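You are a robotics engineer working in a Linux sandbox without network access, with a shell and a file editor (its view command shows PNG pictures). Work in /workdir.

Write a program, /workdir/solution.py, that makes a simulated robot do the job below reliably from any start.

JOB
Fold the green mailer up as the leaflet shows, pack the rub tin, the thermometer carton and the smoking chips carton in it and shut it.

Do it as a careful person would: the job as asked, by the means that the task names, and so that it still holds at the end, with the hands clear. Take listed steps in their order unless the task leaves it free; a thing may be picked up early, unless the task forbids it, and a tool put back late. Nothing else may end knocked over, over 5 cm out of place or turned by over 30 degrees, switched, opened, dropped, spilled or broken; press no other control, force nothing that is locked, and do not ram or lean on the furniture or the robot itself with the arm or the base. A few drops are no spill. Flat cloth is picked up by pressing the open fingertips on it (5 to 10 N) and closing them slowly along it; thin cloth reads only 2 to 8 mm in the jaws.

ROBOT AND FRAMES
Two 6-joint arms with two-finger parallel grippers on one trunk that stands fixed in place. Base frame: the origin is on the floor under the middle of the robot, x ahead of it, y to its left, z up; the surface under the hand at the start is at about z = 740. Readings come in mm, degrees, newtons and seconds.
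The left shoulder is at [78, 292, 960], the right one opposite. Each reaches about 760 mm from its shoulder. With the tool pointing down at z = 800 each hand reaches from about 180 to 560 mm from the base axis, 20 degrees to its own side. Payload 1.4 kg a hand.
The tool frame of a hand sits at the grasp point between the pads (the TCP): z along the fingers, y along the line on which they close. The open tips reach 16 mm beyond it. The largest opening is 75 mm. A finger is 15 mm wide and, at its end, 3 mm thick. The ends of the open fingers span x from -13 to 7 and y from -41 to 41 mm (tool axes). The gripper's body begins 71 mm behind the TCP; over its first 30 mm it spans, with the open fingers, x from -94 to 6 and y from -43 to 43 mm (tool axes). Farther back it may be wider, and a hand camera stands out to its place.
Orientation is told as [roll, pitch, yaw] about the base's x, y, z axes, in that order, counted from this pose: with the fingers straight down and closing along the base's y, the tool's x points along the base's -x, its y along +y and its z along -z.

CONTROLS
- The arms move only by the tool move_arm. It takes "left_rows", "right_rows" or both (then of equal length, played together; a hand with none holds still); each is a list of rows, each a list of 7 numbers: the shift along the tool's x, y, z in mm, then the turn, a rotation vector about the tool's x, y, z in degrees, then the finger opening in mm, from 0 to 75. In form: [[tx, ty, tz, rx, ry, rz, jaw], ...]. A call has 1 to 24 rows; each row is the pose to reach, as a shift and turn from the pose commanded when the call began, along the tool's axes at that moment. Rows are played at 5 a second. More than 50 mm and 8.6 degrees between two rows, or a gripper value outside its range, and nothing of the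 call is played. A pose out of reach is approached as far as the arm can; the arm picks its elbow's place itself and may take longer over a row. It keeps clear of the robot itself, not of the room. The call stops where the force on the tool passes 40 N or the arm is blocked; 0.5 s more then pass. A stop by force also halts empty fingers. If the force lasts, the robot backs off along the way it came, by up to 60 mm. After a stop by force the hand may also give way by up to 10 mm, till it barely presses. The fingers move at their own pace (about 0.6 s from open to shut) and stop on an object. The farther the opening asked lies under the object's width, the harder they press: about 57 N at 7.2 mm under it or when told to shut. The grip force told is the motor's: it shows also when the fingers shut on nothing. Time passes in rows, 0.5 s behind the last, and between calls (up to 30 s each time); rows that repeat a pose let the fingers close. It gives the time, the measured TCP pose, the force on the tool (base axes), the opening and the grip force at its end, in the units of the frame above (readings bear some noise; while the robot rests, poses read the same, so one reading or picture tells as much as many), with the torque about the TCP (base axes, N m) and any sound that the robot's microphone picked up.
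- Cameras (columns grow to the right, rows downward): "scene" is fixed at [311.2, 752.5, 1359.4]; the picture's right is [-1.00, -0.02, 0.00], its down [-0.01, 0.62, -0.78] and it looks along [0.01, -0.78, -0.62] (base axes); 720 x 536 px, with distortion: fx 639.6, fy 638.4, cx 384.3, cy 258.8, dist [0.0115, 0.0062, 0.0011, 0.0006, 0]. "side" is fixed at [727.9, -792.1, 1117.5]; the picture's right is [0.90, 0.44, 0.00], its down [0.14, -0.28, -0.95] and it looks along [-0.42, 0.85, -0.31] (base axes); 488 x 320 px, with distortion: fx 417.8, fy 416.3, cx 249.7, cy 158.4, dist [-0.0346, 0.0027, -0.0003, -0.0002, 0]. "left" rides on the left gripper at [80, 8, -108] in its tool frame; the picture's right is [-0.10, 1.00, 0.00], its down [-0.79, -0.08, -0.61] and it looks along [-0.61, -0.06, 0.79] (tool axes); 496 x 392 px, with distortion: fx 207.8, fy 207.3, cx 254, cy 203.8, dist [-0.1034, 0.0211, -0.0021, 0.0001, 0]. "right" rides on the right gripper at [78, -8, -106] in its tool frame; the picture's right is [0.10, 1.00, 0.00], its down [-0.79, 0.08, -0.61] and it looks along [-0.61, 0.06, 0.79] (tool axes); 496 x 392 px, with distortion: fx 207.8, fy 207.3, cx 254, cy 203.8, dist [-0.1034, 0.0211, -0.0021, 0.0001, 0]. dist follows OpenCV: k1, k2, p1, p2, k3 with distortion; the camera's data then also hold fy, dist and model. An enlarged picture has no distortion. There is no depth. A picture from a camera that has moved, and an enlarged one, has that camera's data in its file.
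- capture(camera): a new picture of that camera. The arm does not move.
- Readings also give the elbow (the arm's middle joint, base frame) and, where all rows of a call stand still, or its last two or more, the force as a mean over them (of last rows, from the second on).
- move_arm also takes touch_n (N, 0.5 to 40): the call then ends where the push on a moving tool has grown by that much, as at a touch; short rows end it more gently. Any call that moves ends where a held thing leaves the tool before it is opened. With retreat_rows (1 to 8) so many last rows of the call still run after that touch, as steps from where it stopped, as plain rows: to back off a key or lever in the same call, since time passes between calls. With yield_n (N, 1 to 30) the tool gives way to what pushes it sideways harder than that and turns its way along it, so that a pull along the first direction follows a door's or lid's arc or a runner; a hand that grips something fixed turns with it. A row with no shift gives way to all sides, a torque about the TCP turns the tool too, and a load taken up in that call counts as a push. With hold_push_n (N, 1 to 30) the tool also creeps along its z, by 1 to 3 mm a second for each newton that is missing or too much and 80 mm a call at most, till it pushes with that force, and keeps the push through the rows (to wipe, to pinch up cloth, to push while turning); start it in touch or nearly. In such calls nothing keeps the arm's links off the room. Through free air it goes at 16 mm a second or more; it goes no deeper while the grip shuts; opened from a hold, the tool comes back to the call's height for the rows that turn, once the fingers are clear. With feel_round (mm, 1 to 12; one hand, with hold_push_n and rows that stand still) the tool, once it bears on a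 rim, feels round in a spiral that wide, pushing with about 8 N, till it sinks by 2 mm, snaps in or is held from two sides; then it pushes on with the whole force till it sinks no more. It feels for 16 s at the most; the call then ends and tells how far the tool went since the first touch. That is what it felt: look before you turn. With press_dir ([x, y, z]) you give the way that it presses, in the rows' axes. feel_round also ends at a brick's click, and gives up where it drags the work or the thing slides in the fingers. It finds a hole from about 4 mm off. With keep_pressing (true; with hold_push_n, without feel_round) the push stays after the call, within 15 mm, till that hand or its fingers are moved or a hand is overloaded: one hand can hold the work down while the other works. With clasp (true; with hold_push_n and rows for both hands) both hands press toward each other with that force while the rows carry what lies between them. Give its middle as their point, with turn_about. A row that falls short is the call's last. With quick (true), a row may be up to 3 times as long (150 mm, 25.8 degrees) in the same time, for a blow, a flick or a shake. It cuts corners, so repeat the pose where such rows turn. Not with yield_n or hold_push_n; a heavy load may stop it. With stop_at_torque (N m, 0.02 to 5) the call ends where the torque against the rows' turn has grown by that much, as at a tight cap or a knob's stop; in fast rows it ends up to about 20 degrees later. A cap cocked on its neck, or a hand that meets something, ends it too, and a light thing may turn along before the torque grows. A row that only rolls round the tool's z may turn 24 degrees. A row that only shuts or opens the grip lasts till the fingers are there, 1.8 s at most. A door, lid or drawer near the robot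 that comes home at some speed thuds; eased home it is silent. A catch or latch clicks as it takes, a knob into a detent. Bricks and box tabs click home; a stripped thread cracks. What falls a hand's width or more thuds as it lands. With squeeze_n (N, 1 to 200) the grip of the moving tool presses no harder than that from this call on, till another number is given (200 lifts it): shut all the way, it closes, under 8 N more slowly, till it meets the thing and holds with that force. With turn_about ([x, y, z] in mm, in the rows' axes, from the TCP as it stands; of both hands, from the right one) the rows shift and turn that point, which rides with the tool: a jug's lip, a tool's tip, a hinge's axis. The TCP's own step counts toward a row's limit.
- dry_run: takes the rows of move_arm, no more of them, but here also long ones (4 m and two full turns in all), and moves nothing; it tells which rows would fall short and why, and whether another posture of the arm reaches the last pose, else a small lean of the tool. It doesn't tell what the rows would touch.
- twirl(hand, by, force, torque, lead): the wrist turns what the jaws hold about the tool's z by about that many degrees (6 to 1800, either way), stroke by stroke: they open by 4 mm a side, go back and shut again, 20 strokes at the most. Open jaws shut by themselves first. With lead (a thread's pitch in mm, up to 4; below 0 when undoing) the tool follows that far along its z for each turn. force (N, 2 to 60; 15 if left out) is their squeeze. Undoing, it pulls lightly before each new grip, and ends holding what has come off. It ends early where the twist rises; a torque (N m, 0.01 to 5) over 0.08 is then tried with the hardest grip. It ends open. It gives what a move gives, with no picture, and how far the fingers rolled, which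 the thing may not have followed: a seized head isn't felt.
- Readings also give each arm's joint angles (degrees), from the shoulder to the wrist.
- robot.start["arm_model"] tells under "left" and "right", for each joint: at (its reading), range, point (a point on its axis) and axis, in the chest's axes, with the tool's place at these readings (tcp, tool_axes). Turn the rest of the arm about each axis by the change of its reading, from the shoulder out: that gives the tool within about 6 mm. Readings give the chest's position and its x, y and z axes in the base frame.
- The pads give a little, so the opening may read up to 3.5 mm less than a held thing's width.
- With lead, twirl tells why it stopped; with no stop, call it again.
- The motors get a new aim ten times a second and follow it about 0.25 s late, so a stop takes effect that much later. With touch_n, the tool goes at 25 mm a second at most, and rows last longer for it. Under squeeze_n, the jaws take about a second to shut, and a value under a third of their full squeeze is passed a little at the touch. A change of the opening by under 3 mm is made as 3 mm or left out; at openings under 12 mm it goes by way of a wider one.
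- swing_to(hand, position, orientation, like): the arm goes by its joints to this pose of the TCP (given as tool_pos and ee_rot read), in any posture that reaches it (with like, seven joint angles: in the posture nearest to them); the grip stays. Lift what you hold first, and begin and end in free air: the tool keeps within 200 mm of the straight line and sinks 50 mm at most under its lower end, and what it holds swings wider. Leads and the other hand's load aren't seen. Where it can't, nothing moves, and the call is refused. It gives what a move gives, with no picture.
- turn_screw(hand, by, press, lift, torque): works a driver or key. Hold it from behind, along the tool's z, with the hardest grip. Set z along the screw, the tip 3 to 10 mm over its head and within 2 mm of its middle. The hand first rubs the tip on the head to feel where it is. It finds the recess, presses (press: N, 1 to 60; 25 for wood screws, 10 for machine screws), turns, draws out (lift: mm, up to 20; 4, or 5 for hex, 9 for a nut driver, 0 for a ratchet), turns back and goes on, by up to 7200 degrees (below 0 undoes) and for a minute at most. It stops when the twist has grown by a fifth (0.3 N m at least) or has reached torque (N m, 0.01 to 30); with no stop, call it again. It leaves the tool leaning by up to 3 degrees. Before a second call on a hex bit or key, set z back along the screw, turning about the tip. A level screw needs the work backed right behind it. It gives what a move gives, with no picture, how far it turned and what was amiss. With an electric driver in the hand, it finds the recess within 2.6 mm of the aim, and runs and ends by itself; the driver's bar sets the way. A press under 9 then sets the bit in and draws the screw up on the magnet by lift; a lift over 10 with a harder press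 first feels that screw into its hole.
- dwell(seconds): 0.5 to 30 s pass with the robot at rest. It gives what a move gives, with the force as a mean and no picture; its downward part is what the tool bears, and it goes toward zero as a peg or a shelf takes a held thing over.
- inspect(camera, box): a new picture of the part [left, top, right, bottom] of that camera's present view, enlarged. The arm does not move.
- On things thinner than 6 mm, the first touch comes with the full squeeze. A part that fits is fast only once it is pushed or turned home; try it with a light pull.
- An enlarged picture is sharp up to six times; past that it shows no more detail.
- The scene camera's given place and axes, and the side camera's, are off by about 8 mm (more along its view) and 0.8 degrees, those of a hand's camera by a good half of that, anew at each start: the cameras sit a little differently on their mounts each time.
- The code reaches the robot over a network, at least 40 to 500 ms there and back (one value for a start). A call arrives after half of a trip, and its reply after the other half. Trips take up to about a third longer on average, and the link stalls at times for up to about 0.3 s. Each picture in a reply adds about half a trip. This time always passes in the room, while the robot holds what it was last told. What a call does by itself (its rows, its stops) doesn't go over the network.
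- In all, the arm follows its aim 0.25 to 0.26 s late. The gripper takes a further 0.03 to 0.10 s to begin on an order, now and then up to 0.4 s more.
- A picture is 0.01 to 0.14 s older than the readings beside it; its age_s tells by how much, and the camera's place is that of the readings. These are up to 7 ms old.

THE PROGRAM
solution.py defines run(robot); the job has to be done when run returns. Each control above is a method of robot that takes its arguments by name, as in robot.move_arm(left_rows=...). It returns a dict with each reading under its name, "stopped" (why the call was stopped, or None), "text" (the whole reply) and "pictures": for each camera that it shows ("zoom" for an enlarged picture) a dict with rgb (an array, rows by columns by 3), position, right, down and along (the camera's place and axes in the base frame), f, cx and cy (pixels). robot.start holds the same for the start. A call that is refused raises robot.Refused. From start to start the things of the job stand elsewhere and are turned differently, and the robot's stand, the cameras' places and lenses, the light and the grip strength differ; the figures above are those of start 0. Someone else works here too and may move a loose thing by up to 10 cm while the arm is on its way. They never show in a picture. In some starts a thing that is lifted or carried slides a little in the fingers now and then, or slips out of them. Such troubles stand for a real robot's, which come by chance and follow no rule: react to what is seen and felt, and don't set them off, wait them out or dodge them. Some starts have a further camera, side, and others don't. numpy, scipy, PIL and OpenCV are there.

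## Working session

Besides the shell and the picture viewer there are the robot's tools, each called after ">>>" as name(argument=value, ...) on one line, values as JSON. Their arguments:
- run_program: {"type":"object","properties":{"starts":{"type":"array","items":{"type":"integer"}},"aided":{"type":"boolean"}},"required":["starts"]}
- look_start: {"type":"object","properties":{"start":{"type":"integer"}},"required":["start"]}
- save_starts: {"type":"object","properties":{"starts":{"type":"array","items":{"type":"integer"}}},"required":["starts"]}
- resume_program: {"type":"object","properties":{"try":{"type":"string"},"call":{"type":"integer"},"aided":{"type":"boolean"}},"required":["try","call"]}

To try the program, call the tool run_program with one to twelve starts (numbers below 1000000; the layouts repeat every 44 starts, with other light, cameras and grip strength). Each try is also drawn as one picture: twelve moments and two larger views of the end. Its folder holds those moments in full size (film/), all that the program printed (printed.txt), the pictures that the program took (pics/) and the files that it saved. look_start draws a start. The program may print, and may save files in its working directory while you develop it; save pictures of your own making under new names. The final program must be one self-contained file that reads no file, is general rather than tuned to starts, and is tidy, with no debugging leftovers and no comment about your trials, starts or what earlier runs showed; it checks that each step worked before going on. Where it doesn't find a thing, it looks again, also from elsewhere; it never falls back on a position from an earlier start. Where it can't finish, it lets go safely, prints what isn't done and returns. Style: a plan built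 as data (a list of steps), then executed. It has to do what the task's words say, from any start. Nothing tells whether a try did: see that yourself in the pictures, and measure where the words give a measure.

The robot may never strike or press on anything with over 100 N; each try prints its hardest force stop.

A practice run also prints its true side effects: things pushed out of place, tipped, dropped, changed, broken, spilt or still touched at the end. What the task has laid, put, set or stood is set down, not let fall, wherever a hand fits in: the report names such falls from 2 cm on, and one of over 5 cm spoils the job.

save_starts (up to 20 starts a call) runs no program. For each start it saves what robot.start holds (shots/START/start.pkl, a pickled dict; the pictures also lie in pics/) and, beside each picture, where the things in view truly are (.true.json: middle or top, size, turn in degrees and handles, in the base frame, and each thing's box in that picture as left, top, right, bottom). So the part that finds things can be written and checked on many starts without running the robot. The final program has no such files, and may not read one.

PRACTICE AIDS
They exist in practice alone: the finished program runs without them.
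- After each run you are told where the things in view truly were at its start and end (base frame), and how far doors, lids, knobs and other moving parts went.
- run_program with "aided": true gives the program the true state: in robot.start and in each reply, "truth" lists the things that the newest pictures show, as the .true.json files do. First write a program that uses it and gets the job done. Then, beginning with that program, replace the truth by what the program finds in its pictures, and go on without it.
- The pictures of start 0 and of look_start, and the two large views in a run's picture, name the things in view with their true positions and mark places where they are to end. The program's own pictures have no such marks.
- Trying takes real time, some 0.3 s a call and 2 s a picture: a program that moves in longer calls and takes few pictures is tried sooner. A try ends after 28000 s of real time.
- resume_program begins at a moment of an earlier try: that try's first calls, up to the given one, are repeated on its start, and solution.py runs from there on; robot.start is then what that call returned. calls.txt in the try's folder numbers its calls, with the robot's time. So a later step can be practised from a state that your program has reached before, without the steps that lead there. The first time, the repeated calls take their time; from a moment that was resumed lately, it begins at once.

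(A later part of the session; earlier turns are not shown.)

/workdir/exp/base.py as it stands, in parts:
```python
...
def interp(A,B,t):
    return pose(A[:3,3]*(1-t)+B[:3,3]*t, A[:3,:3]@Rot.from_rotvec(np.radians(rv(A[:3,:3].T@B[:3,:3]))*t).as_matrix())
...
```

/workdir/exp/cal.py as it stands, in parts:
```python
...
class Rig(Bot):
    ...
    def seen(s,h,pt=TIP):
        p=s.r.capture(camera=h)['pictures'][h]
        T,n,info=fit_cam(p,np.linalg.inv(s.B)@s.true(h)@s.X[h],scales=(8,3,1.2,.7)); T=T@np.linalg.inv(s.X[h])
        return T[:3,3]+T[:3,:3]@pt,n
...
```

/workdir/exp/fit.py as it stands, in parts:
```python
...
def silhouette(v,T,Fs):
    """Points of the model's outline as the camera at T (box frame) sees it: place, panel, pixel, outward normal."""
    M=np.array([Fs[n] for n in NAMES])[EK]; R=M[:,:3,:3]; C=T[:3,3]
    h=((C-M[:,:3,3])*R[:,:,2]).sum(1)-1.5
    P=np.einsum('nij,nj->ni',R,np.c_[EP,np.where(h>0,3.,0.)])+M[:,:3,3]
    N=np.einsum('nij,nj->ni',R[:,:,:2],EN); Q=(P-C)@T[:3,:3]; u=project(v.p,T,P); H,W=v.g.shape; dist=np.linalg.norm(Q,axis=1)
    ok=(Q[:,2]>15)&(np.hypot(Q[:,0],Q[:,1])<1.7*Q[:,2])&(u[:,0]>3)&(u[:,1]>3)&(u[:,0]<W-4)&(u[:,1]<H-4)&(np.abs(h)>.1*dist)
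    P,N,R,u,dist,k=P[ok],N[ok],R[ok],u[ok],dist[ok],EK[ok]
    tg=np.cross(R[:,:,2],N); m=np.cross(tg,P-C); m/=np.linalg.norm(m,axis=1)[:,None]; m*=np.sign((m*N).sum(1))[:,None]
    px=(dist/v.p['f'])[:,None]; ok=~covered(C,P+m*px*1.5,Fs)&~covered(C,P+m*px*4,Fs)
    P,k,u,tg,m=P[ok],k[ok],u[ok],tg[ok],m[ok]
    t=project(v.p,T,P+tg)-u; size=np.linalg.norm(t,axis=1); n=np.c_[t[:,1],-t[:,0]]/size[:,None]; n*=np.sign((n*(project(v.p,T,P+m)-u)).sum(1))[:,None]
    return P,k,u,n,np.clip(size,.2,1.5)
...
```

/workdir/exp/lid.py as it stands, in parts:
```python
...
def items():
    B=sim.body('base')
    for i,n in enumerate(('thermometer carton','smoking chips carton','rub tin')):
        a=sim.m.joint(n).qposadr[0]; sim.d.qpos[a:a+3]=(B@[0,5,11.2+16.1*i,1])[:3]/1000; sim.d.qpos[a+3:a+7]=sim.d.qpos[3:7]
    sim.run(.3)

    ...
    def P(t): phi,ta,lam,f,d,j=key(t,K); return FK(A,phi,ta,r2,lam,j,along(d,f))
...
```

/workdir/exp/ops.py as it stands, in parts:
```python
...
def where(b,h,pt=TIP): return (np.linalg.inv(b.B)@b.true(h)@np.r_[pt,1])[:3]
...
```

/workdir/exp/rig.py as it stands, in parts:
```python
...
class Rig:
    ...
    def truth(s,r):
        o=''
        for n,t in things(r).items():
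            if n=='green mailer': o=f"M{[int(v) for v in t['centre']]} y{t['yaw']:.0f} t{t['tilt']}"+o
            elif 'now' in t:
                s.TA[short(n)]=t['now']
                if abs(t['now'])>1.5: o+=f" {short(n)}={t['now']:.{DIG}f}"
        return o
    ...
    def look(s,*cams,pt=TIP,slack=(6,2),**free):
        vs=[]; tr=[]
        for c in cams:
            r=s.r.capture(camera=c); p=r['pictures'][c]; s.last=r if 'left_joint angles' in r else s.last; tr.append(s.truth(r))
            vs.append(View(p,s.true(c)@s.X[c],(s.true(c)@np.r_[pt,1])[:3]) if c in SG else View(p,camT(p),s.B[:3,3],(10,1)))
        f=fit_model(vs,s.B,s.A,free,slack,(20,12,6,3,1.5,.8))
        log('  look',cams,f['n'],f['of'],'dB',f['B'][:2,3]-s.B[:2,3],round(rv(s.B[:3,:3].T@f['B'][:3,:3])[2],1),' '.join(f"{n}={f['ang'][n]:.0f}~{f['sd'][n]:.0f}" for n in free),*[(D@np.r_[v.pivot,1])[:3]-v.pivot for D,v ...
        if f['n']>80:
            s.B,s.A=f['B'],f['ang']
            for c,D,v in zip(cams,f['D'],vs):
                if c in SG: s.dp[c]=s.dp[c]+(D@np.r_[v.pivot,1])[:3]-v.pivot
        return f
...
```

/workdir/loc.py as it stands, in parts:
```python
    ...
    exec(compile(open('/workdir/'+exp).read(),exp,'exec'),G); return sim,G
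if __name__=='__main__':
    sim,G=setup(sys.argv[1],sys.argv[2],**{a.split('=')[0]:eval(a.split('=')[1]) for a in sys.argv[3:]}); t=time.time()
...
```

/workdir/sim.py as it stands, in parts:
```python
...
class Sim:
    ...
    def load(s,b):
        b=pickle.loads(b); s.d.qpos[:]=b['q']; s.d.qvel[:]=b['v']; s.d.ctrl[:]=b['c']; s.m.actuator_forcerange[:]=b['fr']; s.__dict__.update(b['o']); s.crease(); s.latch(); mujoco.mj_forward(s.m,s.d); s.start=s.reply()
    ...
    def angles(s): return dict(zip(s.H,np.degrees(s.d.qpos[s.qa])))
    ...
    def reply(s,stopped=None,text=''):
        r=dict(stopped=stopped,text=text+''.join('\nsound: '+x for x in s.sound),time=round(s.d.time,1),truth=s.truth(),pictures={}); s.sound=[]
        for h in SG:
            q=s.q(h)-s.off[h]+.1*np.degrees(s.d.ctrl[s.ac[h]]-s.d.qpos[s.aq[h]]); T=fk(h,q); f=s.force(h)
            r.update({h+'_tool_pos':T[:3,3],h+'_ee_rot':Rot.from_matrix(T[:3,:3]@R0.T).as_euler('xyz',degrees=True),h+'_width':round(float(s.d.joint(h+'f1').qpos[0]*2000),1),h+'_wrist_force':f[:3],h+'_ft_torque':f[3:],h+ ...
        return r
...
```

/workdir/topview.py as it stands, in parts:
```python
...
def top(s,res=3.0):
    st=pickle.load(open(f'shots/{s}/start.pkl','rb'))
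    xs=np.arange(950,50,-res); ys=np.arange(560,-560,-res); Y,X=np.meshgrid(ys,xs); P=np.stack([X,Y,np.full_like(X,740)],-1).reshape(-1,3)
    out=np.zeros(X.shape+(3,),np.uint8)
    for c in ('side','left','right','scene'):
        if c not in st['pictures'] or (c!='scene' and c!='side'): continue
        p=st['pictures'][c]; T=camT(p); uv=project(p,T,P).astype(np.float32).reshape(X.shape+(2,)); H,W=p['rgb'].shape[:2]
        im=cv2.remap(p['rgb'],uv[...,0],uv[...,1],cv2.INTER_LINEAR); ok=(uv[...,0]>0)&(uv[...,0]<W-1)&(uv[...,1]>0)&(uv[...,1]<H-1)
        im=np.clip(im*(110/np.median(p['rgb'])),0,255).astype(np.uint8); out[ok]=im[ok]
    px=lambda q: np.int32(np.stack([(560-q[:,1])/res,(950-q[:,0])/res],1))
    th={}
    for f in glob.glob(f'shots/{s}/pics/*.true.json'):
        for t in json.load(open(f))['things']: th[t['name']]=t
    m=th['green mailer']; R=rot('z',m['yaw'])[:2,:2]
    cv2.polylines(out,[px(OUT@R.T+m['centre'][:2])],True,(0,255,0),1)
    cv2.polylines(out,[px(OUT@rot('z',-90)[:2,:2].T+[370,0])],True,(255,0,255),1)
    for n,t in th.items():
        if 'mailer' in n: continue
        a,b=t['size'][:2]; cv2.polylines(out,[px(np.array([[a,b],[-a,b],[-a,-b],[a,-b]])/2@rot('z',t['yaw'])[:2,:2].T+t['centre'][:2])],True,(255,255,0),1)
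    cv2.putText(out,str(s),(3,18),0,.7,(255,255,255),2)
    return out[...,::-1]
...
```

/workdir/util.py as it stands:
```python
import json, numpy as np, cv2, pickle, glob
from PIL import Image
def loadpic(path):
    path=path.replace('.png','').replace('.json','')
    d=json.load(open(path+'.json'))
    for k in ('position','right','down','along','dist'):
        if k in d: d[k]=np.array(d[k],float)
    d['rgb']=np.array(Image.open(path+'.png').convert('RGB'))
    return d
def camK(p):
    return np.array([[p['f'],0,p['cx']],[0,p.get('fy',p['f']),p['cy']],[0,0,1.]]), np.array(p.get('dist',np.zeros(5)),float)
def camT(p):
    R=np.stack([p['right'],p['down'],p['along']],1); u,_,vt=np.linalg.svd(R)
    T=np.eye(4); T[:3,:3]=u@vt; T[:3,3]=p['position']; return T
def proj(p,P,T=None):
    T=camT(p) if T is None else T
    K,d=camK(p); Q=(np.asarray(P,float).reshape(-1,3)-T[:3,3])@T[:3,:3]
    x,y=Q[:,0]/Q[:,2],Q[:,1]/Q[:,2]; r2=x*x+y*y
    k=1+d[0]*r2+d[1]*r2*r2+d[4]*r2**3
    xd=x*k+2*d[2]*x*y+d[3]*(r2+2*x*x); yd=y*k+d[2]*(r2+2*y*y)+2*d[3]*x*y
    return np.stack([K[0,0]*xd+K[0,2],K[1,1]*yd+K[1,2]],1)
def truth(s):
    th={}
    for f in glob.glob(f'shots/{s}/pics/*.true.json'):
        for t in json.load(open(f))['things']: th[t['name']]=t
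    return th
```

View /workdir/v/g.png

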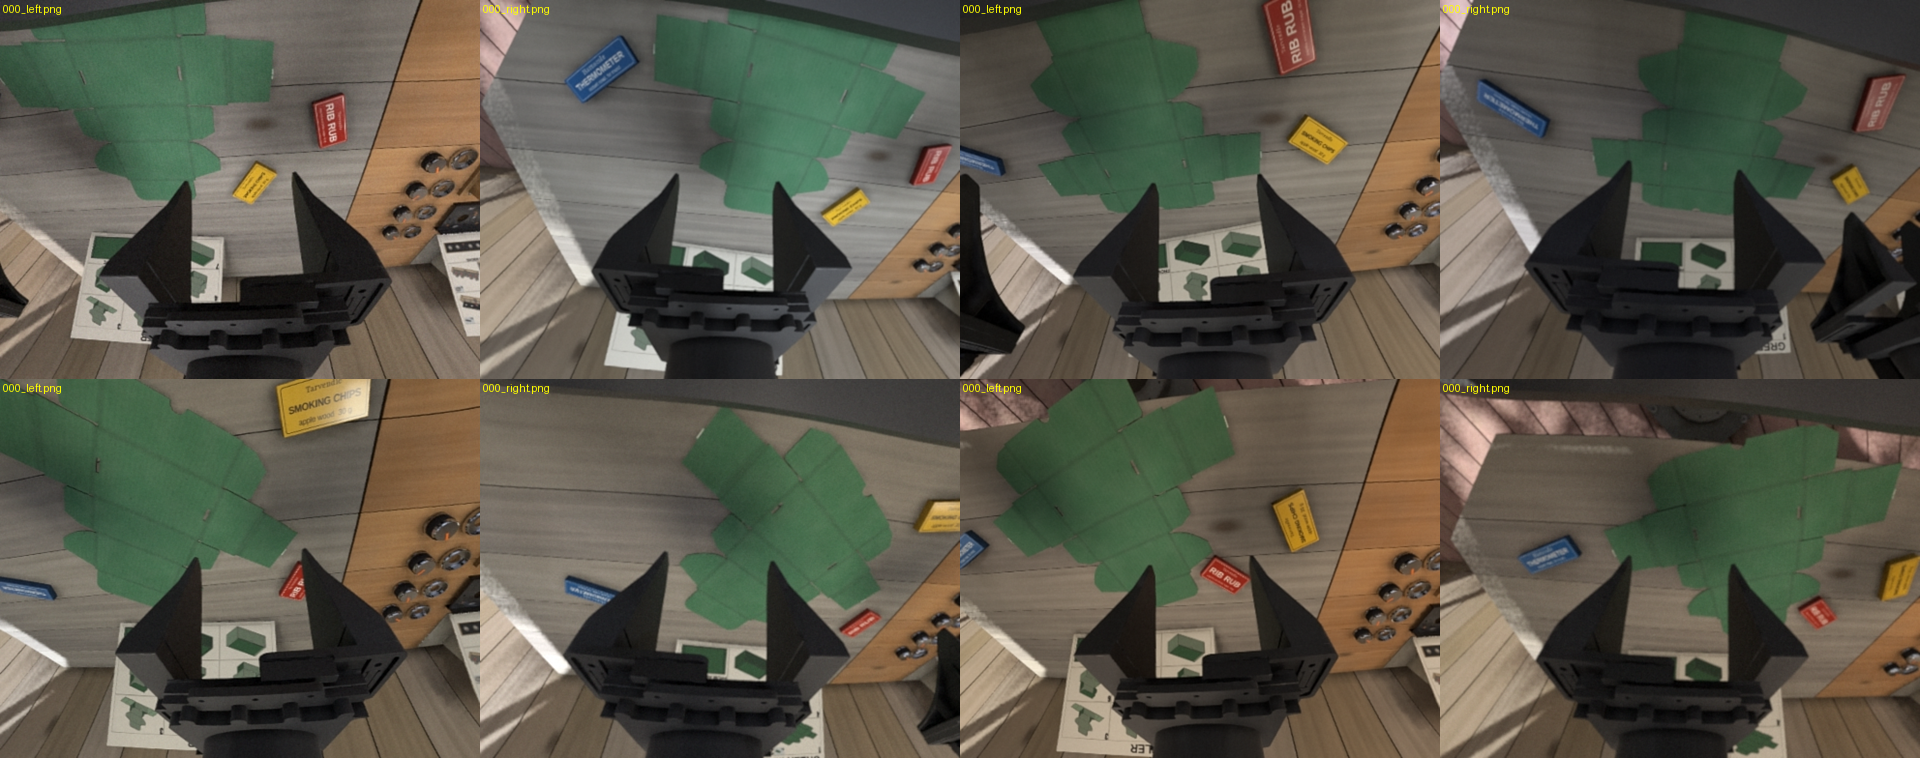

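```bash
mkdir -p /workdir/p && cd /workdir/p && cat > a_geom.py <<'E'
"""Folds a flat green mailer into a box, packs three small things in it and shuts it.

Lengths are in mm, angles in degrees and forces in N. Most poses are given in the box's frame: its
origin lies on the table under the middle of the box's bottom, X runs along the front wall to the
right and Y from the front wall to the lid. Motions are written for the right hand and mirrored
for the left one.
"""
from dataclasses import dataclass, field, replace
from typing import Callable, Optional

import cv2
import numpy as np
from scipy import ndimage
from scipy.optimize import least_squares
from scipy.spatial import cKDTree
from scipy.spatial.transform import Rotation

TABLE = 740.0
HANDS = {"left": 1, "right": -1}
OTHER = {"left": "right", "right": "left"}


class Trouble(Exception):
    """A step did not go as it should."""


# ---------------------------------------------------------------- geometry

DOWN = np.diag([-1.0, 1.0, -1.0])
AXES = dict(zip("xyz", np.eye(3)))


def cs(angle):
    return np.cos(np.radians(angle)), np.sin(np.radians(angle))


def rot(axis, angle):
    x, y, z = AXES[axis] if isinstance(axis, str) else axis
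    cross = np.array([[0, -z, y], [z, 0, -x], [-y, x, 0]])
    c, s = cs(angle)
    return np.eye(3) + s * cross + (1 - c) * cross @ cross


def rotvec(R):
    return np.degrees(Rotation.from_matrix(R).as_rotvec())


def pose(position, R):
    T = np.eye(4)
    T[:3, :3], T[:3, 3] = R, position
    return T


def twist(x):
    return pose(x[:3], Rotation.from_rotvec(np.radians(x[3:6])).as_matrix())


def inv(T):
    return pose(-T[:3, 3] @ T[:3, :3], T[:3, :3].T)


def apply(T, points):
    return np.asarray(points, float) @ T[:3, :3].T + T[:3, 3]


def shifted(T, by):
    return pose(T[:3, 3] + by, T[:3, :3])


def turned(R, about):
    """The turn R about a point."""
    return pose(about - R @ about, R)


def between(A, B, t):
    turn = twist(np.r_[0, 0, 0, t * rotvec(A[:3, :3].T @ B[:3, :3])])
    return pose(A[:3, 3] * (1 - t) + B[:3, 3] * t, A[:3, :3] @ turn[:3, :3])


def apart(A, B):
    """Distance and angle between two poses."""
    return np.linalg.norm(A[:3, 3] - B[:3, 3]), np.linalg.norm(rotvec(A[:3, :3].T @ B[:3, :3]))


def on_table(x, y, yaw):
    return pose([x, y, TABLE], rot("z", yaw))


def yaw_of(T):
    return np.degrees(np.arctan2(T[1, 0], T[0, 0]))


def wrapped(angle, period=360):
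    return (angle + period / 2) % period - period / 2


def keyed(t, keys):
    """The columns of a table of key values, read at t in its first column."""
    keys = np.array(keys, float)
    return [np.interp(t, keys[:, 0], column) for column in keys.T[1:]]


# ---------------------------------------------------------------- the arms

LIMITS = np.array([[-148, 173], [-88, 118], [2, 175], [-88, 88], [2, 178], [-118, 118]], float)
STRAIGHT = np.array([0, 0, 90, 90, 90, 0.0])
STIFFNESS = np.array([75, 75, 75, 12, 10, 9.0])  # N m per radian
USUAL_SAG = np.array([0, -2, 1, -2, 0, 0.0])  # true joint angles less their readings


def chain(hand, q):
    """The tool's pose at the joint angles q, and a point and the axis of each joint."""
    s = HANDS[hand]
    points = np.array([[60, 300 * s, 919], [80, 300 * s, 960], [80, 300 * s, 1224],
                       [325, 300 * s, 1284], [325, 300 * s, 1210], [325, 300 * s, 1210]], float)
    axes = np.array([[0, 0, -s], [0, 1, 0], [0, 1, 0], [0, 1, 0], [s, 0, 0], [0, 0, s]], float)
    T, joints = np.eye(4), []
    for point, axis, angle in zip(points, axes, q - STRAIGHT):
        joints.append((apply(T, point), T[:3, :3] @ axis))
        T = T @ turned(rot(axis, angle), point)
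    return T @ pose([281, 300 * s, 1043.7], DOWN), joints


def forward(hand, q):
    return chain(hand, q)[0]


def inverse(hand, T):
    """The joint angles for a pose of the tool, or None if it is too far away."""
    s = HANDS[hand]
    wrist = apply(T, [-44, 0, -166.3]) - [60, 300 * s, 960]
    heading = np.degrees(np.arctan2(wrist[1], wrist[0]))
    out, across, up = T[:3, 2] @ rot("z", heading)
    pitch = np.degrees(np.arctan2(up, out))
    target = np.array([np.hypot(*wrist[:2]) - 20, wrist[2]]) - 74 * np.array(cs(pitch))
    upper, lower, span = 264, np.hypot(245, 60), np.linalg.norm(target)
    cosine = (upper ** 2 + span ** 2 - lower ** 2) / (2 * upper * span)
    if abs(cosine) > 1:
        return None
    first = np.degrees(np.arctan2(target[1], target[0]) + np.arccos(cosine))
    rest = target - upper * np.array(cs(first))
    second = np.degrees(np.arctan2(rest[1], rest[0]) - np.arctan2(60, 245))
    q = np.array([-s * heading, 90 - first, first - second, wrapped(second - pitch),
                  90 + s * np.degrees(np.arcsin(across)), 0.0])
    q[5] = -s * yaw_of(inv(forward(hand, q)) @ T)
    return q


def joint_room(q):
    """How far the joint nearest to its limit is from it."""
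    return -99.0 if q is None else min((q - LIMITS[:, 0]).min(), (LIMITS[:, 1] - q).min())


def read_pose(reply, hand):
    roll, pitch, yaw = reply[hand + "_ee_rot"]
    return pose(reply[hand + "_tool_pos"], rot("z", yaw) @ rot("y", pitch) @ rot("x", roll) @ DOWN)


def read_joints(reply, hand):
    return np.array(reply[hand + "_joint angles"], float)[[0, 1, 3, 4, 5, 6]]


E
cat > b_model.py <<'E'
# ---------------------------------------------------------------- the mailer and the things

def mirrored_outline(points):
    return [(-x, y) for x, y in points[::-1]]


def both_halves(points):
    return points + mirrored_outline(points)


@dataclass
class Panel:
    parent: Optional[str]
    hinge: tuple  # a point on the crease, in the flat blank
    outward: tuple  # the way from the crease into the panel
    outline: list


def make_panels():
    tuck = [(77.7, 222.2), (77.2, 268.4), (75.7, 276), (71.4, 282.7), (65, 287), (57.3, 288.6)]
    panels = {
        "bottom": Panel(None, (), (), both_halves([(93.2, -51.5), (93.2, 51.5)])),
        "front": Panel("bottom", (0, -51.5), (0, -1), both_halves([(90, -123), (90, -51.5)])),
        "back": Panel("bottom", (0, 51.5), (0, 1), both_halves([(90, 51.5), (90, 122.5)])),
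        "lid": Panel("back", (0, 122.5), (0, 1), both_halves([(82, 122.5), (82, 222.2)])),
        "tuck": Panel("lid", (0, 222.2), (0, 1), both_halves(tuck)),
    }
    ear = [(90, 55.1), (133.8, 55.1), (137.5, 59), (137.5, 105.5), (112.6, 119.6), (90, 121.3)]
    wing = [(82, 125.2), (96.7, 128.4), (110.4, 134.8), (127.8, 148.7), (144.2, 168.8),
            (144.2, 194.8), (82, 217.3)]
    for side, s in (("right", 1), ("left", -1)):
        for name, parent, outline in (
                ("front_ear", "front", [(x, -y) for x, y in ear[::-1]]),
                ("back_ear", "back", ear),
                ("wing", "lid", wing),
                ("outer", "bottom", [(93.2, -53), (164.3, -53), (164.3, 53), (93.2, 53)]),
                ("ridge", side + "_outer", [(164.3, -49.2), (171.2, -49), (171.2, 49), (164.3, 49.2)]),
                ("inner", side + "_ridge", [(171.2, -49), (240.5, -45.9), (240.5, 45.9), (171.2, 49)])):
            panels[f"{side}_{name}"] = Panel(parent, (s * outline[0][0], 0), (s, 0),
                                             outline if s > 0 else mirrored_outline(outline))
    return panels


PANELS = make_panels()
BLANK = np.array(both_halves([
    (0.1, -112.6), (4, -113.4), (7.4, -115.6), (9.7, -119), (10.5, -123), (91, -123), (91, -121.3),
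    (112.6, -119.6), (137.5, -105.5), (137.5, -59), (133.8, -55.1), (133.8, -53), (165.4, -53),
    (165.4, -49.2), (240.5, -45.9), (240.5, 45.9), (165.4, 49.2), (165.4, 53), (133.8, 53),
    (133.8, 55.1), (137.5, 59), (137.5, 105.5), (112.6, 119.6), (91, 121.3), (91, 123.7),
    (82.8, 123.7), (82.8, 125.4), (96.7, 128.4), (110.4, 134.8), (127.8, 148.7), (144.2, 168.8),
    (144.2, 194.8), (83, 217), (83, 223.7), (77.8, 223.7), (77.2, 268.4), (75.7, 276),
    (71.4, 282.7), (65, 287), (57.3, 288.6)]))
BLANK_MIDDLE = np.array([0, 48.0, 0])  # of the smallest circle round the blank


def frames(angles):
    """For each panel, the motion that takes it from the flat blank to its folded place."""
    out = {}
    for name, panel in PANELS.items():
        if panel.parent is None:
            out[name] = np.eye(4)
        else:
            fold = rot((panel.outward[1], -panel.outward[0], 0), angles.get(name, 0))
            out[name] = out[panel.parent] @ turned(fold, np.r_[panel.hinge, 1.5])
    return out


def on_panel(angles, name, x, y, z=0.0):
    """Where a point of the flat blank is at these angles, and its panel's inward normal."""
    F = frames(angles)[name]
    return apply(F, [x, y, z]), F[:3, 2]


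def along_outline(outline, step):
    """Evenly spread points of an outline, with their outward normals."""
    points, normals = [], []
    for a, b in zip(outline, np.roll(outline, -1, 0)):
        length = np.linalg.norm(b - a)
        count = max(1, round(length / step))
        points += [a + (b - a) * (i + 0.5) / count for i in range(count)]
        normals += [np.array([b[1] - a[1], a[0] - b[0]]) / length] * count
    return np.array(points), np.array(normals)


@dataclass
class Thing:
    size: tuple
    hue: float
    hue_spread: float

    def corners(self):
        """Of the thing in its own frame, which lies under its middle with x along it."""
        length, width, height = self.size
        return np.array([[x * length / 2, y * width / 2, z * height]
                         for z in (0, 1) for x, y in ((-1, -1), (1, -1), (1, 1), (-1, 1))])


# In the order of packing: the narrowest goes lowest, where the fingers have least room.
THINGS = {
    "thermometer carton": Thing((125, 42, 16), hue=215, hue_spread=22),
    "smoking chips carton": Thing((105, 54, 16), hue=45, hue_spread=12),
    "rub tin": Thing((95, 56, 16), hue=2, hue_spread=13),
}


E
cat > c_vision.py <<'E'
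# ---------------------------------------------------------------- pictures

def sample(image, pixels):
    return ndimage.map_coordinates(image, [pixels[..., 1], pixels[..., 0]], order=1, mode="nearest")


def told_pose(picture):
    """The camera's pose as the picture's data give it."""
    u, _, vt = np.linalg.svd(np.stack([picture[k] for k in ("right", "down", "along")], 1))
    return pose(picture["position"], u @ vt)


class View:
    """A picture with the camera's pose T. A fit may move T by slack (mm, degrees about pivot)."""

    def __init__(self, picture, T, slack=(2.5, 0.8), pivot=None):
        self.rgb, self.T, self.slack = picture["rgb"], T, slack
        self.pivot = T[:3, 3] if pivot is None else pivot
        self.focal = np.array([picture["f"], picture.get("fy", picture["f"])], float)
        self.centre = np.array([picture["cx"], picture["cy"]], float)
        self.distortion = np.array(picture.get("dist", np.zeros(5)), float)
        self.smooth = cv2.GaussianBlur(self.rgb.astype(np.float32), (0, 0), 0.7)
        self.excess = self.smooth @ np.float32([-0.75, 1, -0.25])
        self.green = np.clip((self.excess / (self.smooth.mean(2) + 20) - 0.1) / 0.2, 0, 1)
        self.slope = np.gradient(cv2.GaussianBlur(self.green, (0, 0), 1.2))[::-1]

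    def project(self, points, T=None):
        local = apply(inv(self.T if T is None else T), points)
        x, y = (local[..., i] / np.maximum(local[..., 2], 1) for i in (0, 1))
        r2 = np.minimum(x * x + y * y, 4)
        k1, k2, p1, p2, k3 = self.distortion
        gain = 1 + r2 * (k1 + r2 * (k2 + r2 * k3))
        bent = np.stack([x * gain + 2 * p1 * x * y + p2 * (r2 + 2 * x * x),
                         y * gain + 2 * p2 * x * y + p1 * (r2 + 2 * y * y)], -1)
        return bent * self.focal + self.centre

    def rays(self, pixels):
        """In the camera's frame, with unit depth."""
        bent = (np.reshape(pixels, (-1, 1, 2)) - self.centre) / self.focal
        flat = cv2.undistortPointsIter(bent, np.eye(3), self.distortion, None, None, (3, 30, 1e-9))
        return np.c_[flat[:, 0], np.ones(len(flat))]

    def cast(self, rays, height, T=None):
        """Where rays meet the level plane at this height."""
        T = self.T if T is None else T
        way = rays @ T[:3, :3].T
        return T[:3, 3] + way * ((height - T[2, 3]) / np.minimum(way[:, 2], -1e-3))[:, None]

    def within(self, pixels, border=3):
        return (pixels > border).all(-1) & (pixels < np.array(self.green.shape[::-1]) - 1 - border).all(-1)

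    def edge_offset(self, pixels, normals):
        """How far along each normal the green ends, to a fraction of a pixel, and its contrast."""
        profile = sample(self.excess, pixels[:, None] + np.arange(-3, 3.1, 0.5)[:, None] * normals[:, None])
        inside, outside = profile[:, :2].mean(1), profile[:, -2:].mean(1)
        share = (profile - outside[:, None]) / np.maximum(inside - outside, 1)[:, None]
        return 0.5 * np.clip(share, 0, 1).sum(1) - 3.25, inside - outside

    def nearest_edge(self, pixels, normals, reach):
        """Distance along each normal to the nearest edge of green that runs the same way."""
        steps = np.arange(-reach, reach + 0.1)
        path = pixels[:, None] + steps[:, None] * normals[:, None]
        gx, gy, green = (sample(image, path) for image in (*self.slope, self.green))
        fall = -(gx * normals[:, :1] + gy * normals[:, 1:])
        clear = (fall > np.maximum(0.07, 0.85 * np.hypot(gx, gy))) & self.within(path, 2)
        edge = (green[:, :-1] >= 0.5) & (green[:, 1:] < 0.5) & clear[:, 1:]
        coarse = steps[np.where(edge, np.abs(steps[:-1] + 0.5), 1e3).argmin(1)] + 0.5
        fine, contrast = self.edge_offset(pixels + coarse[:, None] * normals, normals)
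        return coarse + fine, edge.any(1) & (contrast > 3)


def carried_by(name):
    return [] if name is None else [name] + carried_by(PANELS[name].parent)


_rims = [along_outline(np.array(panel.outline, float), 3.0) for panel in PANELS.values()]
RIM_POINTS, RIM_NORMALS = (np.vstack(part) for part in zip(*_rims))
RIM_PANELS = np.concatenate([[name] * len(rim[0]) for name, rim in zip(PANELS, _rims)])
MOVED_BY = {hinge: np.array([hinge in carried_by(name) for name in RIM_PANELS]) for hinge in PANELS}


def meets_card(eye, points, folded):
    """Whether the rays from the eye through the points meet a panel."""
    met = np.zeros(len(points), bool)
    for name, F in folded.items():
        start, way = apply(inv(F), eye), (points - eye) @ F[:3, :3]
        depth = (3.0 * (start[2] > 1.5) - start[2]) / np.where(np.abs(way[:, 2]) < 1e-6, 1e-6, way[:, 2])
        corners = np.array(PANELS[name].outline, float)
        sides = np.roll(corners, -1, 0) - corners
        offset = (start[:2] + way[:, :2] * depth[:, None])[:, None] - corners
        met |= (depth > 0) & (sides[:, 0] * offset[..., 1] - sides[:, 1] * offset[..., 0] >= 0).all(1)
    return met


def silhouette(view, T, folded):
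    """The rim points that outline the mailer for a camera at T in the box's frame.

    Gives their numbers, places, pixels, outward normals in the picture and weights.
    """
    F = np.array([folded[name] for name in RIM_PANELS])
    R, eye = F[:, :3, :3], T[:3, 3]
    above = ((eye - F[:, :3, 3]) * R[:, :, 2]).sum(1) - 1.5
    points = np.einsum("nij,nj->ni", R, np.c_[RIM_POINTS, 3.0 * (above > 0)]) + F[:, :3, 3]
    normals = np.einsum("nij,nj->ni", R[:, :, :2], RIM_NORMALS)
    tangents = np.cross(R[:, :, 2], normals)
    aside = np.cross(tangents, points - eye)
    aside *= (np.sign((aside * normals).sum(1)) / (np.linalg.norm(aside, axis=1) + 1e-9))[:, None]
    local, pixels = apply(inv(T), points), view.project(points, T)
    distance = np.linalg.norm(local, axis=1)
    index = np.flatnonzero((local[:, 2] > np.maximum(15, np.hypot(*local.T[:2]) / 1.7))
                           & view.within(pixels) & (np.abs(above) > 0.1 * distance))
    for beyond in (1.5, 4):
        step = aside[index] * (beyond * distance[index] / view.focal[0])[:, None]
        index = index[~meets_card(eye, points[index] + step, folded)]
    points, pixels = points[index], pixels[index]
    run = view.project(points + tangents[index], T) - pixels
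    scale = np.linalg.norm(run, axis=1) + 1e-9
    out = np.c_[run[:, 1], -run[:, 0]] / scale[:, None]
    out *= np.sign((out * (view.project(points + aside[index], T) - pixels)).sum(1))[:, None]
    return index, points, pixels, out, np.clip(scale, 0.2, 1.5)


@dataclass
class Fit:
    box: np.ndarray
    angles: dict
    camera_moves: list
    matched: int  # rim points that lie on an edge of green
    missed: int  # rim points that are in plain view and do not

    @property
    def score(self):
        return self.matched - self.missed

    @property
    def sound(self):
        return self.matched > 80 and self.matched > 1.5 * self.missed


def fit_mailer(views, box, angles, free, slack):
    """Fits the mailer's place, the creases in free (name: spread) and the cameras' small errors."""
    first_camera = 3 + len(free)
    spread = np.r_[slack[0], slack[0], slack[1], list(free.values()),
                   [s for view in views for s in np.repeat(view.slack, 3)]]
    x = np.zeros(len(spread))

    def unpack():
        now = {**angles, **{name: angles.get(name, 0) + x[3 + i] for i, name in enumerate(free)}}
        moves = [twist(move) for move in x[first_camera:].reshape(-1, 6)]
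        moves = [shifted(turned(D[:3, :3], view.pivot), D[:3, 3]) for D, view in zip(moves, views)]
        return box @ twist([x[0], x[1], 0, 0, 0, x[2]]), now, moves

    for scale in np.repeat([20, 12, 6, 3, 1.5, 0.8], 3):
        B, now, moves = unpack()
        folded = frames(now)
        normal, slope, matched, missed = np.diag(spread ** -2.0), -x / spread ** 2, 0, 0
        for i, (view, move) in enumerate(zip(views, moves)):
            T = inv(B) @ move @ view.T
            index, points, pixels, out, weight = silhouette(view, T, folded)
            if len(index) < 5:
                continue
            error, found = view.nearest_edge(pixels, out, int(2.5 * scale + 2))
            hit = found & (np.abs(error) < 1.3)
            lit = sample(view.smooth.max(2), pixels - 3 * out) > 0.6 * np.median(view.smooth)
            plain = lit & (sample(view.smooth.max(2), pixels + 3 * out) > 0.6 * np.median(view.smooth))
            matched += hit.sum()
            missed += (plain & ~(found & (np.abs(error) < 3))).sum()
            gain = np.stack([((view.project(points + 0.1 * e, T) - pixels) * out).sum(1) / 0.1
                             for e in np.eye(3)], 1)
            J = np.zeros((len(index), len(x)))
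            J[:, :2], J[:, 2] = gain[:, :2], np.radians(np.cross(points, gain)[:, 2])
            for column, name in enumerate(free, 3):
                panel = PANELS[name]
                F = folded[panel.parent]
                axis = F[:3, :3] @ [panel.outward[1], -panel.outward[0], 0]
                lever = points - apply(F, np.r_[panel.hinge, 1.5])
                J[:, column] = MOVED_BY[name][index] * np.radians(np.cross(lever, gain) @ axis)
            gain = gain @ B[:3, :3].T
            column = first_camera + 6 * i
            J[:, column:column + 6] = -np.c_[gain, np.radians(np.cross(apply(B, points) - view.pivot, gain))]
            weight = found * weight / (1 + (error / scale) ** 2) ** 2 / max(scale, 1.6) ** 2
            normal += J.T @ (J * weight[:, None])
            slope += J.T @ (weight * error)
        x += np.linalg.solve(normal, slope)
    return Fit(*unpack(), int(matched), int(missed))


def search_mailer(views, box, angles, reach, turn):
    """The place within reach and turn of box at which the mailer best fills the green in the views."""
    folded = frames(angles)
    shifts = np.arange(-reach, reach + 1, 12.0)
    shifts = np.array([(x, y, 0) for x in shifts for y in shifts])
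    yaws = np.arange(-turn, turn + 1, 5.0)
    scores = np.zeros((len(yaws), len(shifts)))
    every = slice(None, None, 9)
    flat_inside, flat_outside = (np.c_[RIM_POINTS + d * RIM_NORMALS, np.full(len(RIM_POINTS), 1.5)][every]
                                 for d in (-14, 14))
    F = np.array([folded[name] for name in RIM_PANELS[every]])
    inside, outside = (np.einsum("nij,nj->ni", F[:, :3, :3], points) + F[:, :3, 3]
                       for points in (flat_inside, flat_outside))
    for view in views:
        bare = outside[~meets_card(apply(inv(box), view.T[:3, 3]), outside, folded)]
        for i, yaw in enumerate(yaws):
            for points, sign in ((inside, 1), (bare, -1)):
                pixels = view.project(apply(box, points @ rot("z", yaw).T) + shifts[:, None])
                scores[i] += sign * (sample(view.green, pixels) * view.within(pixels)).sum(1)
    i, j = np.unravel_index(scores.argmax(), scores.shape)
    return shifted(box @ pose([0, 0, 0], rot("z", yaws[i])), shifts[j])


BLANK_POINTS, BLANK_NORMALS = along_outline(BLANK, 1.0)


def locate_camera(view, T):
    """The camera's pose in the flat blank's frame, from the guess T; None if too little is seen."""
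    mask = (view.green > 0.5).astype(np.uint8)
    outlines = [c[:, 0] for c in cv2.findContours(mask, cv2.RETR_EXTERNAL, cv2.CHAIN_APPROX_NONE)[0]
                if cv2.contourArea(c) > 1500]
    if not outlines:
        return None
    pixels = np.vstack(outlines).astype(float)
    pixels = pixels[view.within(pixels)]
    slope = np.gradient(cv2.GaussianBlur(mask.astype(np.float32), (0, 0), 2))[::-1]
    out = -np.stack([sample(s, pixels) for s in slope], 1)
    out /= np.linalg.norm(out, axis=1, keepdims=True) + 1e-9
    offset, contrast = view.edge_offset(pixels, out)
    light = view.smooth.mean(2)
    keep = (sample(light, pixels + 5 * out) > 0.62 * sample(light, pixels - 4 * out)) & (contrast > 6)
    if keep.sum() < 300:
        return None
    pixels, out = (pixels + offset[:, None] * out)[keep], out[keep]
    rays = [view.rays(p) for p in (pixels, pixels + out, pixels + np.c_[-out[:, 1], out[:, 0]])]
    for scale in np.repeat([40, 20, 8, 3, 1.2, 0.7], 4):
        points, beyond, ahead = (view.cast(r, 3, T)[:, :2] for r in rays)
        normals = (ahead - points)[:, ::-1] * [1, -1]
        normals /= np.linalg.norm(normals, axis=1, keepdims=True) + 1e-9
        grain = ((beyond - points) * normals).sum(1)
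        normals, grain = normals * np.sign(grain)[:, None], np.maximum(np.abs(grain), 1e-3)
        nearest = cKDTree(np.c_[BLANK_POINTS, BLANK_NORMALS * scale]).query(np.c_[points, normals * scale])[1]
        target, across = BLANK_POINTS[nearest], BLANK_NORMALS[nearest]
        use = ((np.linalg.norm(points - T[:2, 3], axis=1) < 650) & ((normals * across).sum(1) > 0.6)
               & (np.linalg.norm(points - target, axis=1) < 3 * scale * np.maximum(grain, 1) + 1))

        def errors(x):
            moved = view.cast(rays[0][use], 3, T @ twist(x))[:, :2]
            return ((moved - target[use]) * across[use]).sum(1) / grain[use]

        error = errors(np.zeros(6))
        J = np.stack([(errors(1e-3 * e) - error) / 1e-3 for e in np.eye(6)], 1)
        weight = 1 / (1 + (error / scale) ** 2)
        damping = np.diag([1, 1, 1, 9, 9, 9]) * 0.02 * scale ** 2
        T = T @ twist(-np.linalg.solve(J.T @ (J * weight[:, None]) + damping, J.T @ (weight * error)))
    return T if (np.abs(error) < 1).sum() > 300 else None


def fingertip_pixels(expected, brightness):
    """The ends of the dark fingers near the expected pixels."""
    tips = []
    for corner in expected.astype(int) - 25:
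        window = brightness[corner[1]:corner[1] + 65, corner[0]:corner[0] + 51]
        window = cv2.resize(window, None, fx=4, fy=4, interpolation=cv2.INTER_CUBIC)
        labels = ndimage.label(window < (np.percentile(window[-60:], 10) + np.median(window[:60])) / 2)[0]
        rows, columns = np.nonzero(labels == np.bincount(labels[-1], labels[-1] > 0).argmax())
        tips.append(corner - 0.5 + np.array([columns[rows < rows.min() + 6].mean() + 0.5, rows.min()]) / 4)
    return np.array(tips)


def blobs_of(view, thing):
    """Outlines of the patches of the thing's colour, for bold and for pale colour."""
    brightness = view.smooth.mean(2)
    grey = (np.ptp(view.smooth, axis=2) < 0.3 * brightness) & (brightness > np.median(brightness))
    cast = np.median(view.smooth[grey], 0) if grey.sum() > 500 else np.ones(3)
    balanced = view.smooth * np.float32(cast.mean() / cast)
    hue, _, value = cv2.split(cv2.cvtColor(balanced, cv2.COLOR_RGB2HSV))
    colour = np.ptp(balanced, axis=2) / (value + 10) * (np.abs(wrapped(hue - thing.hue)) < thing.hue_spread)
    for level in (0.55, 0.38, 0.24, 0.14):
        mask = cv2.morphologyEx((colour > level).astype(np.uint8), cv2.MORPH_CLOSE, np.ones((5, 5)))
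        mask = cv2.morphologyEx(mask, cv2.MORPH_OPEN, np.ones((3, 3)))
        for outline in cv2.findContours(mask, cv2.RETR_EXTERNAL, cv2.CHAIN_APPROX_SIMPLE)[0]:
            if cv2.contourArea(outline) > 120:
                yield cv2.convexHull(outline)[:, 0].astype(float), cv2.contourArea(outline)


COMPASS = np.array([cs(a) for a in range(0, 360, 10)]).T


def outline_errors(view, hull, corners):
    """By how many pixels a patch falls short of a body's corners, all the way round."""
    local = apply(inv(view.T), corners)
    body = local[:, :2] / np.maximum(local[:, 2:], 1)
    return ((body @ COMPASS).max(0) - (view.rays(hull)[:, :2] @ COMPASS).max(0)) * view.focal[0] - 0.5


def find_thing(view, thing, floor=TABLE):
    """The thing lying level at this height: (how far off it may be, its pose), or None."""
    found = []
    length, width, height = thing.size
    for hull, area in blobs_of(view, thing):
        top = view.cast(view.rays(hull), floor + height / 2)
        (x, y), sides, yaw = cv2.minAreaRect(top[:, :2].astype(np.float32))
        if not (0.75 < max(sides) / length < 1.45 and 0.6 < min(sides) / width < 2 and 100 < x < 760
                and abs(y) < 620 and area > 0.6 * cv2.contourArea(hull.astype(np.float32))):
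            continue

        def place(p):
            return pose([p[0], p[1], floor], rot("z", p[2]))

        fit = least_squares(lambda p: outline_errors(view, hull, apply(place(p), thing.corners())),
                            [x, y, yaw + 90 * (sides[0] < sides[1])], loss="soft_l1")
        grain = np.linalg.norm(top.mean(0) - view.T[:3, 3]) / view.focal[0]
        misfit = np.sqrt(np.mean(fit.fun ** 2)) * grain
        if misfit < 3 + grain:
            found.append((misfit + grain, place(fit.x)))
    return min(found, key=lambda f: f[0], default=None)


def leaflet_distance(view, box):
    """The x of the nearest green picture of the leaflet, as if it lay on the table; None if unseen."""
    rows, columns = np.nonzero(cv2.erode((view.green > 0.3).astype(np.uint8), np.ones((3, 3))))
    if not len(rows):
        return None
    points = view.cast(view.rays(np.c_[columns, rows]), TABLE)
    local = apply(inv(box), points)[:, :2]
    distance, nearest = cKDTree(BLANK_POINTS).query(local)
    off_blank = (distance > 30) & (((local - BLANK_POINTS[nearest]) * BLANK_NORMALS[nearest]).sum(1) > 0)
    ahead = points[off_blank & (points[:, 0] > 500) & (points[:, 0] < 1000) & (np.abs(points[:, 1]) < 420), 0]
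    return np.sort(ahead)[5] if len(ahead) > 100 else None


E
cd /workdir; cat > penv.py <<'E'
import glob,re,json,time,pickle,sys
def source(dev=True,files=None):
    s=''.join(open(f).read() for f in sorted(glob.glob('/workdir/p/[a-h]_*.py')))
    return re.sub(r'(?m)^(\s*)#D ?',r'\1',s) if dev else re.sub(r'(?m)^ *#D.*\n','',s)
exec(compile(source(False),'prog','exec'))
np.set_printoptions(precision=1,suppress=True,linewidth=200)
from util import loadpic,truth
E
cat > t1.py <<'E'
exec(open('/workdir/penv.py').read())
from multiprocessing import Pool
def one(s):
    st=pickle.load(open(f'shots/{s}/start.pkl','rb')); t=truth(s); V={}
    for c,p in st['pictures'].items():
        T=told_pose(p)
        if c in HANDS: T=forward(c,read_joints(st,c)+USUAL_SAG)@inv(read_pose(st,c))@T
        V[c]=View(p,T,(8,2.5) if c in HANDS else (8,.8))
    t0=time.time(); vs=[V[c] for c in('scene','left','right')]
    B=search_mailer(vs,on_table(380,0,0),{},260,180); t1=time.time()-t0
    f=fit_mailer(vs,B,{},{},(20,5)); m=t['green mailer']
    o=f"{s} {t1:.1f} search {B[:2,3]-m['centre'][:2]} {wrapped(yaw_of(B)-m['yaw']):.0f} fit {f.box[:2,3]-m['centre'][:2]} {wrapped(yaw_of(f.box)-m['yaw']):.1f} {f.matched}/{f.missed}"
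    for v,D in zip(vs,f.camera_moves): v.T=D@v.T
    o+=' L '+' '.join(str(int(leaflet_distance(v,f.box) or 0)) for v in vs)+f" mx {apply(f.box,np.c_[BLANK,BLANK[:,0]*0])[:,0].max():.0f}"
    for n,th in THINGS.items():
        o+=' |'
        for v in vs:
            r=find_thing(v,th); o+=' -' if r is None else f" {np.linalg.norm(r[1][:2,3]-t[n]['centre'][:2]):.0f}/{abs(wrapped(yaw_of(r[1])-t[n]['yaw'],180)):.0f}"
    return re.sub(r'\[ +','[',re.sub(' +',' ',o)).replace('. ',' ').replace('.]',']')
if __name__=='__main__':
    with Pool(8) as P: print('\n'.join(P.map(one,range(44))))
E
nproc; OMP_NUM_THREADS=1 python3 t1.py
```

```text
2
0 66.5 search [3 0] 0 fit [4.2 3.2] 0.1 1291/113 L 668 688 696 mx 534 | - - 4/0 | 7/0 8/1 11/1 | 6/0 8/0 10/5
1 67.5 search [-4 6] 3 fit [1.1 -4.4] -0.0 1254/101 L 774 804 801 mx 669 | 5/0 - 8/0 | - 3/1 - | - - 8/1
2 67.3 search [5 10] 2 fit [7.6 4.8] 0.3 1390/94 L 810 861 864 mx 678 | 12/1 - - | 10/0 9/1 14/0 | 11/0 - 15/2
3 65.6 search [19 13] 0 fit [-0.7 -2.6] -0.3 1221/230 L 679 732 695 mx 596 | - - 7/0 | 2/0 0/0 1/1 | 2/0 - -
4 66.6 search [13 4] -3 fit [9.3 -5 ] 0.3 1225/176 L 655 687 683 mx 538 | 14/0 - - | 8/1 7/0 7/2 | 9/0 11/1 12/2
5 66.0 search [12 0] 1 fit [3.6 -0.5] -0.8 1447/95 L 556 905 884 mx 705 | 3/0 10/1 - | 8/1 15/4 - | - 6/0 6/1
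6 66.8 search [13 -24] 0 fit [1.5 -5.2] 0.1 1412/86 L 525 728 714 mx 595 | 6/0 9/1 - | - 2/1 3/1 | - - -
7 66.7 search [10 19] -3 fit [-0 -1.3] -0.9 1290/93 L 610 704 633 mx 571 | 8/1 6/0 5/1 | 3/0 7/1 4/1 | 2/0 - -
8 66.7 search [8 12] 2 fit [2.7 3 ] 0.6 1531/105 L 540 694 532 mx 632 | 6/0 7/1 6/6 | 9/3 6/0 9/1 | - - -
9 66.6 search [5 11] 1 fit [1.4 0.2] 0.7 1509/100 L 761 803 783 mx 692 | 4/1 - 4/0 | - - 6/1 | 4/1 4/0 5/1
10 65.3 search [15 10] -2 fit [1.7 0.5] -0.1 1294/164 L 660 654 660 mx 606 | 5/1 - 4/2 | 7/1 - 11/0 | 6/0 6/1 8/1
11 66.5 search [5 22] -1 fit [5.6 9.4] -0.7 1302/139 L 715 759 0 mx 533 | 10/1 8/1 8/1 | 14/0 13/1 16/1 | 14/3 15/2 17/2
12 66.5 search [15 9] 1 fit [7.8 0.9] 0.2 1386/116 L 676 772 713 mx 612 | 9/0 - - | 4/3 - - | 10/1 - 13/5
13 66.0 search [20 -15] -2 fit [-0.5 -0.3] 0.4 1486/111 L 707 755 760 mx 586 | 2/0 - 5/0 | - 4/0 5/2 | 11/12 4/0 -
14 65.7 search [20 -2] 5 fit [3 -2.7] 0.9 1272/149 L 633 739 653 mx 553 | 7/1 10/1 - | 3/0 - 5/1 | 1/1 1/1 -
15 67.6 search [16 7] -1 fit [-5.4 4.6] 0.5 1379/88 L 736 809 798 mx 619 | 5/0 3/0 - | - - 11/1 | - 7/1 10/1
16 67.1 search [12 -2] -3 fit [7.6 0.9] -1.0 1562/118 L 823 890 904 mx 683 | 8/0 12/1 - | 13/1 - 17/0 | 11/0 12/1 13/2
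17 68.5 search [6 6] -2 fit [0.7 -1.9] 0.1 1396/123 L 788 838 511 mx 705 | - - 6/1 | 1/0 12/0 8/0 | 0/0 7/0 -
18 65.2 search [1 30] -1 fit [3.3 1.2] -0.1 1147/78 L 722 767 757 mx 535 | 7/1 9/1 - | 5/0 6/2 9/4 | 3/1 4/1 -
19 70.6 search [-9 -17] 2 fit [6.1 -2.2] -0.7 1286/148 L 617 933 902 mx 753 | 6/0 11/1 - | 13/1 - - | - 12/1 -
20 68.0 search [0 1] -1 fit [4.6 2.1] 0.3 1438/138 L 680 704 708 mx 550 | 4/0 - 4/0 | 8/1 9/1 11/2 | 8/1 - 7/3
21 69.3 search [1 9] 4 fit [-1.2 -0.9] 0.3 1236/98 L 771 0 0 mx 697 | 9/2 8/1 4/0 | 1/0 - 3/1 | 2/1 - 1/1
22 67.6 search [16 9] 3 fit [1.9 -7.4] -0.4 871/514 L 676 696 693 mx 544 | 15/11 - 11/0 | 10/1 32/8 8/1 | 9/0 23/6 -
23 69.3 search [9 -4] -3 fit [5.9 1.7] -0.4 1512/86 L 685 743 731 mx 604 | 4/0 - 3/0 | 13/10 12/0 - | 11/1 - 13/2
24 69.4 search [27 -14] -9 fit [3.4 3.4] -0.5 1306/86 L 572 908 919 mx 705 | 4/0 - - | 11/1 - 17/1 | 9/1 8/2 13/1
25 68.5 search [15 4] 1 fit [-2.2 0.9] 0.5 1248/183 L 658 699 708 mx 512 | 2/0 4/1 2/1 | 6/2 - 7/0 | - 4/0 -
26 67.3 search [0 26] 0 fit [-1.3 -1.5] -0.5 1516/102 L 687 741 718 mx 651 | 5/1 - 6/0 | 3/1 - 8/3 | 1/0 2/1 -
27 68.1 search [20 14] 4 fit [-0 -3.1] 0.8 1355/94 L 682 704 701 mx 640 | - - - | 5/1 6/2 - | 6/0 6/1 -
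28 68.7 search [1 30] -2 fit [4.4 2.8] -0.5 1174/94 L 778 825 823 mx 728 | - 8/2 15/4 | 7/0 9/0 - | 5/0 6/0 -
29 68.0 search [13 -7] -1 fit [2.6 -8.7] 0.0 1300/113 L 780 0 0 mx 721 | 25/20 13/3 15/0 | 11/1 - 7/5 | 10/1 10/1 6/0
30 69.0 search [-6 10] 0 fit [-2.3 6.8] 0.3 1523/109 L 777 814 806 mx 641 | 7/0 - 6/0 | 11/1 11/1 12/0 | - 9/0 -
31 67.5 search [12 -7] 3 fit [-0.6 -5.8] -0.7 1228/188 L 653 698 678 mx 564 | - - 11/0 | 6/1 2/0 4/2 | - 4/0 -
32 52.8 search [19 2] 0 fit [11.8 0.4] 0.1 1263/267 L 804 848 836 mx 727 | - 18/0 13/0 | 12/0 - 16/1 | 11/0 11/1 13/1
33 51.6 search [17 12] 3 fit [-4.9 3.3] -0.5 1389/90 L 669 755 684 mx 588 | - - 7/2 | 4/1 - 7/2 | 5/1 7/1 -
34 50.4 search [29 3] -3 fit [3.6 -4.7] 0.3 1528/107 L 701 786 773 mx 604 | 9/0 - 11/1 | 4/2 5/1 6/2 | 4/1 6/3 9/0
35 51.6 search [17 -4] 1 fit [5.8 -5 ] -0.6 1326/86 L 799 832 0 mx 702 | 9/1 - 8/1 | - 8/1 8/0 | 11/1 - 10/2
36 53.2 search [5 -11] -3 fit [1.8 -1.4] -0.8 1505/104 L 821 910 509 mx 693 | 3/0 8/1 7/2 | 6/0 6/0 7/0 | 4/1 5/1 5/1
37 52.5 search [25 8] -1 fit [2.2 2.4] 0.5 1458/103 L 757 796 806 mx 703 | - - 7/1 | 4/0 - - | 4/1 - 9/1
38 51.0 search [6 -20] 1 fit [0.8 -5.1] -0.7 1369/93 L 756 801 789 mx 693 | 8/0 - - | 6/1 - 4/1 | 5/0 5/1 4/2
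39 51.4 search [26 7] 0 fit [2.7 5.3] 0.0 1397/118 L 666 696 677 mx 593 | 5/1 - 5/1 | 6/0 7/0 - | - - -
40 52.2 search [17 -4] 6 fit [-2.1 3.7] 0.5 1447/124 L 739 799 783 mx 585 | 3/0 1/4 1/1 | 8/0 - 10/1 | - 6/1 -
41 51.2 search [23 9] -7 fit [2 -0.2] -1.3 1268/147 L 769 787 818 mx 687 | - - 6/1 | 6/0 - 7/1 | 6/0 8/2 -
42 51.3 search [2 4] -6 fit [-7.9 0.5] -0.7 1513/122 L 727 787 777 mx 654 | 11/0 - 10/1 | 5/1 2/2 - | 6/0 5/0 -
43 51.7 search [13 1] 3 fit [-1 0.2] -0.0 1276/152 L 695 711 711 mx 558 | 2/1 - 3/0 | - 3/0 4/2 | - 2/0 -
```

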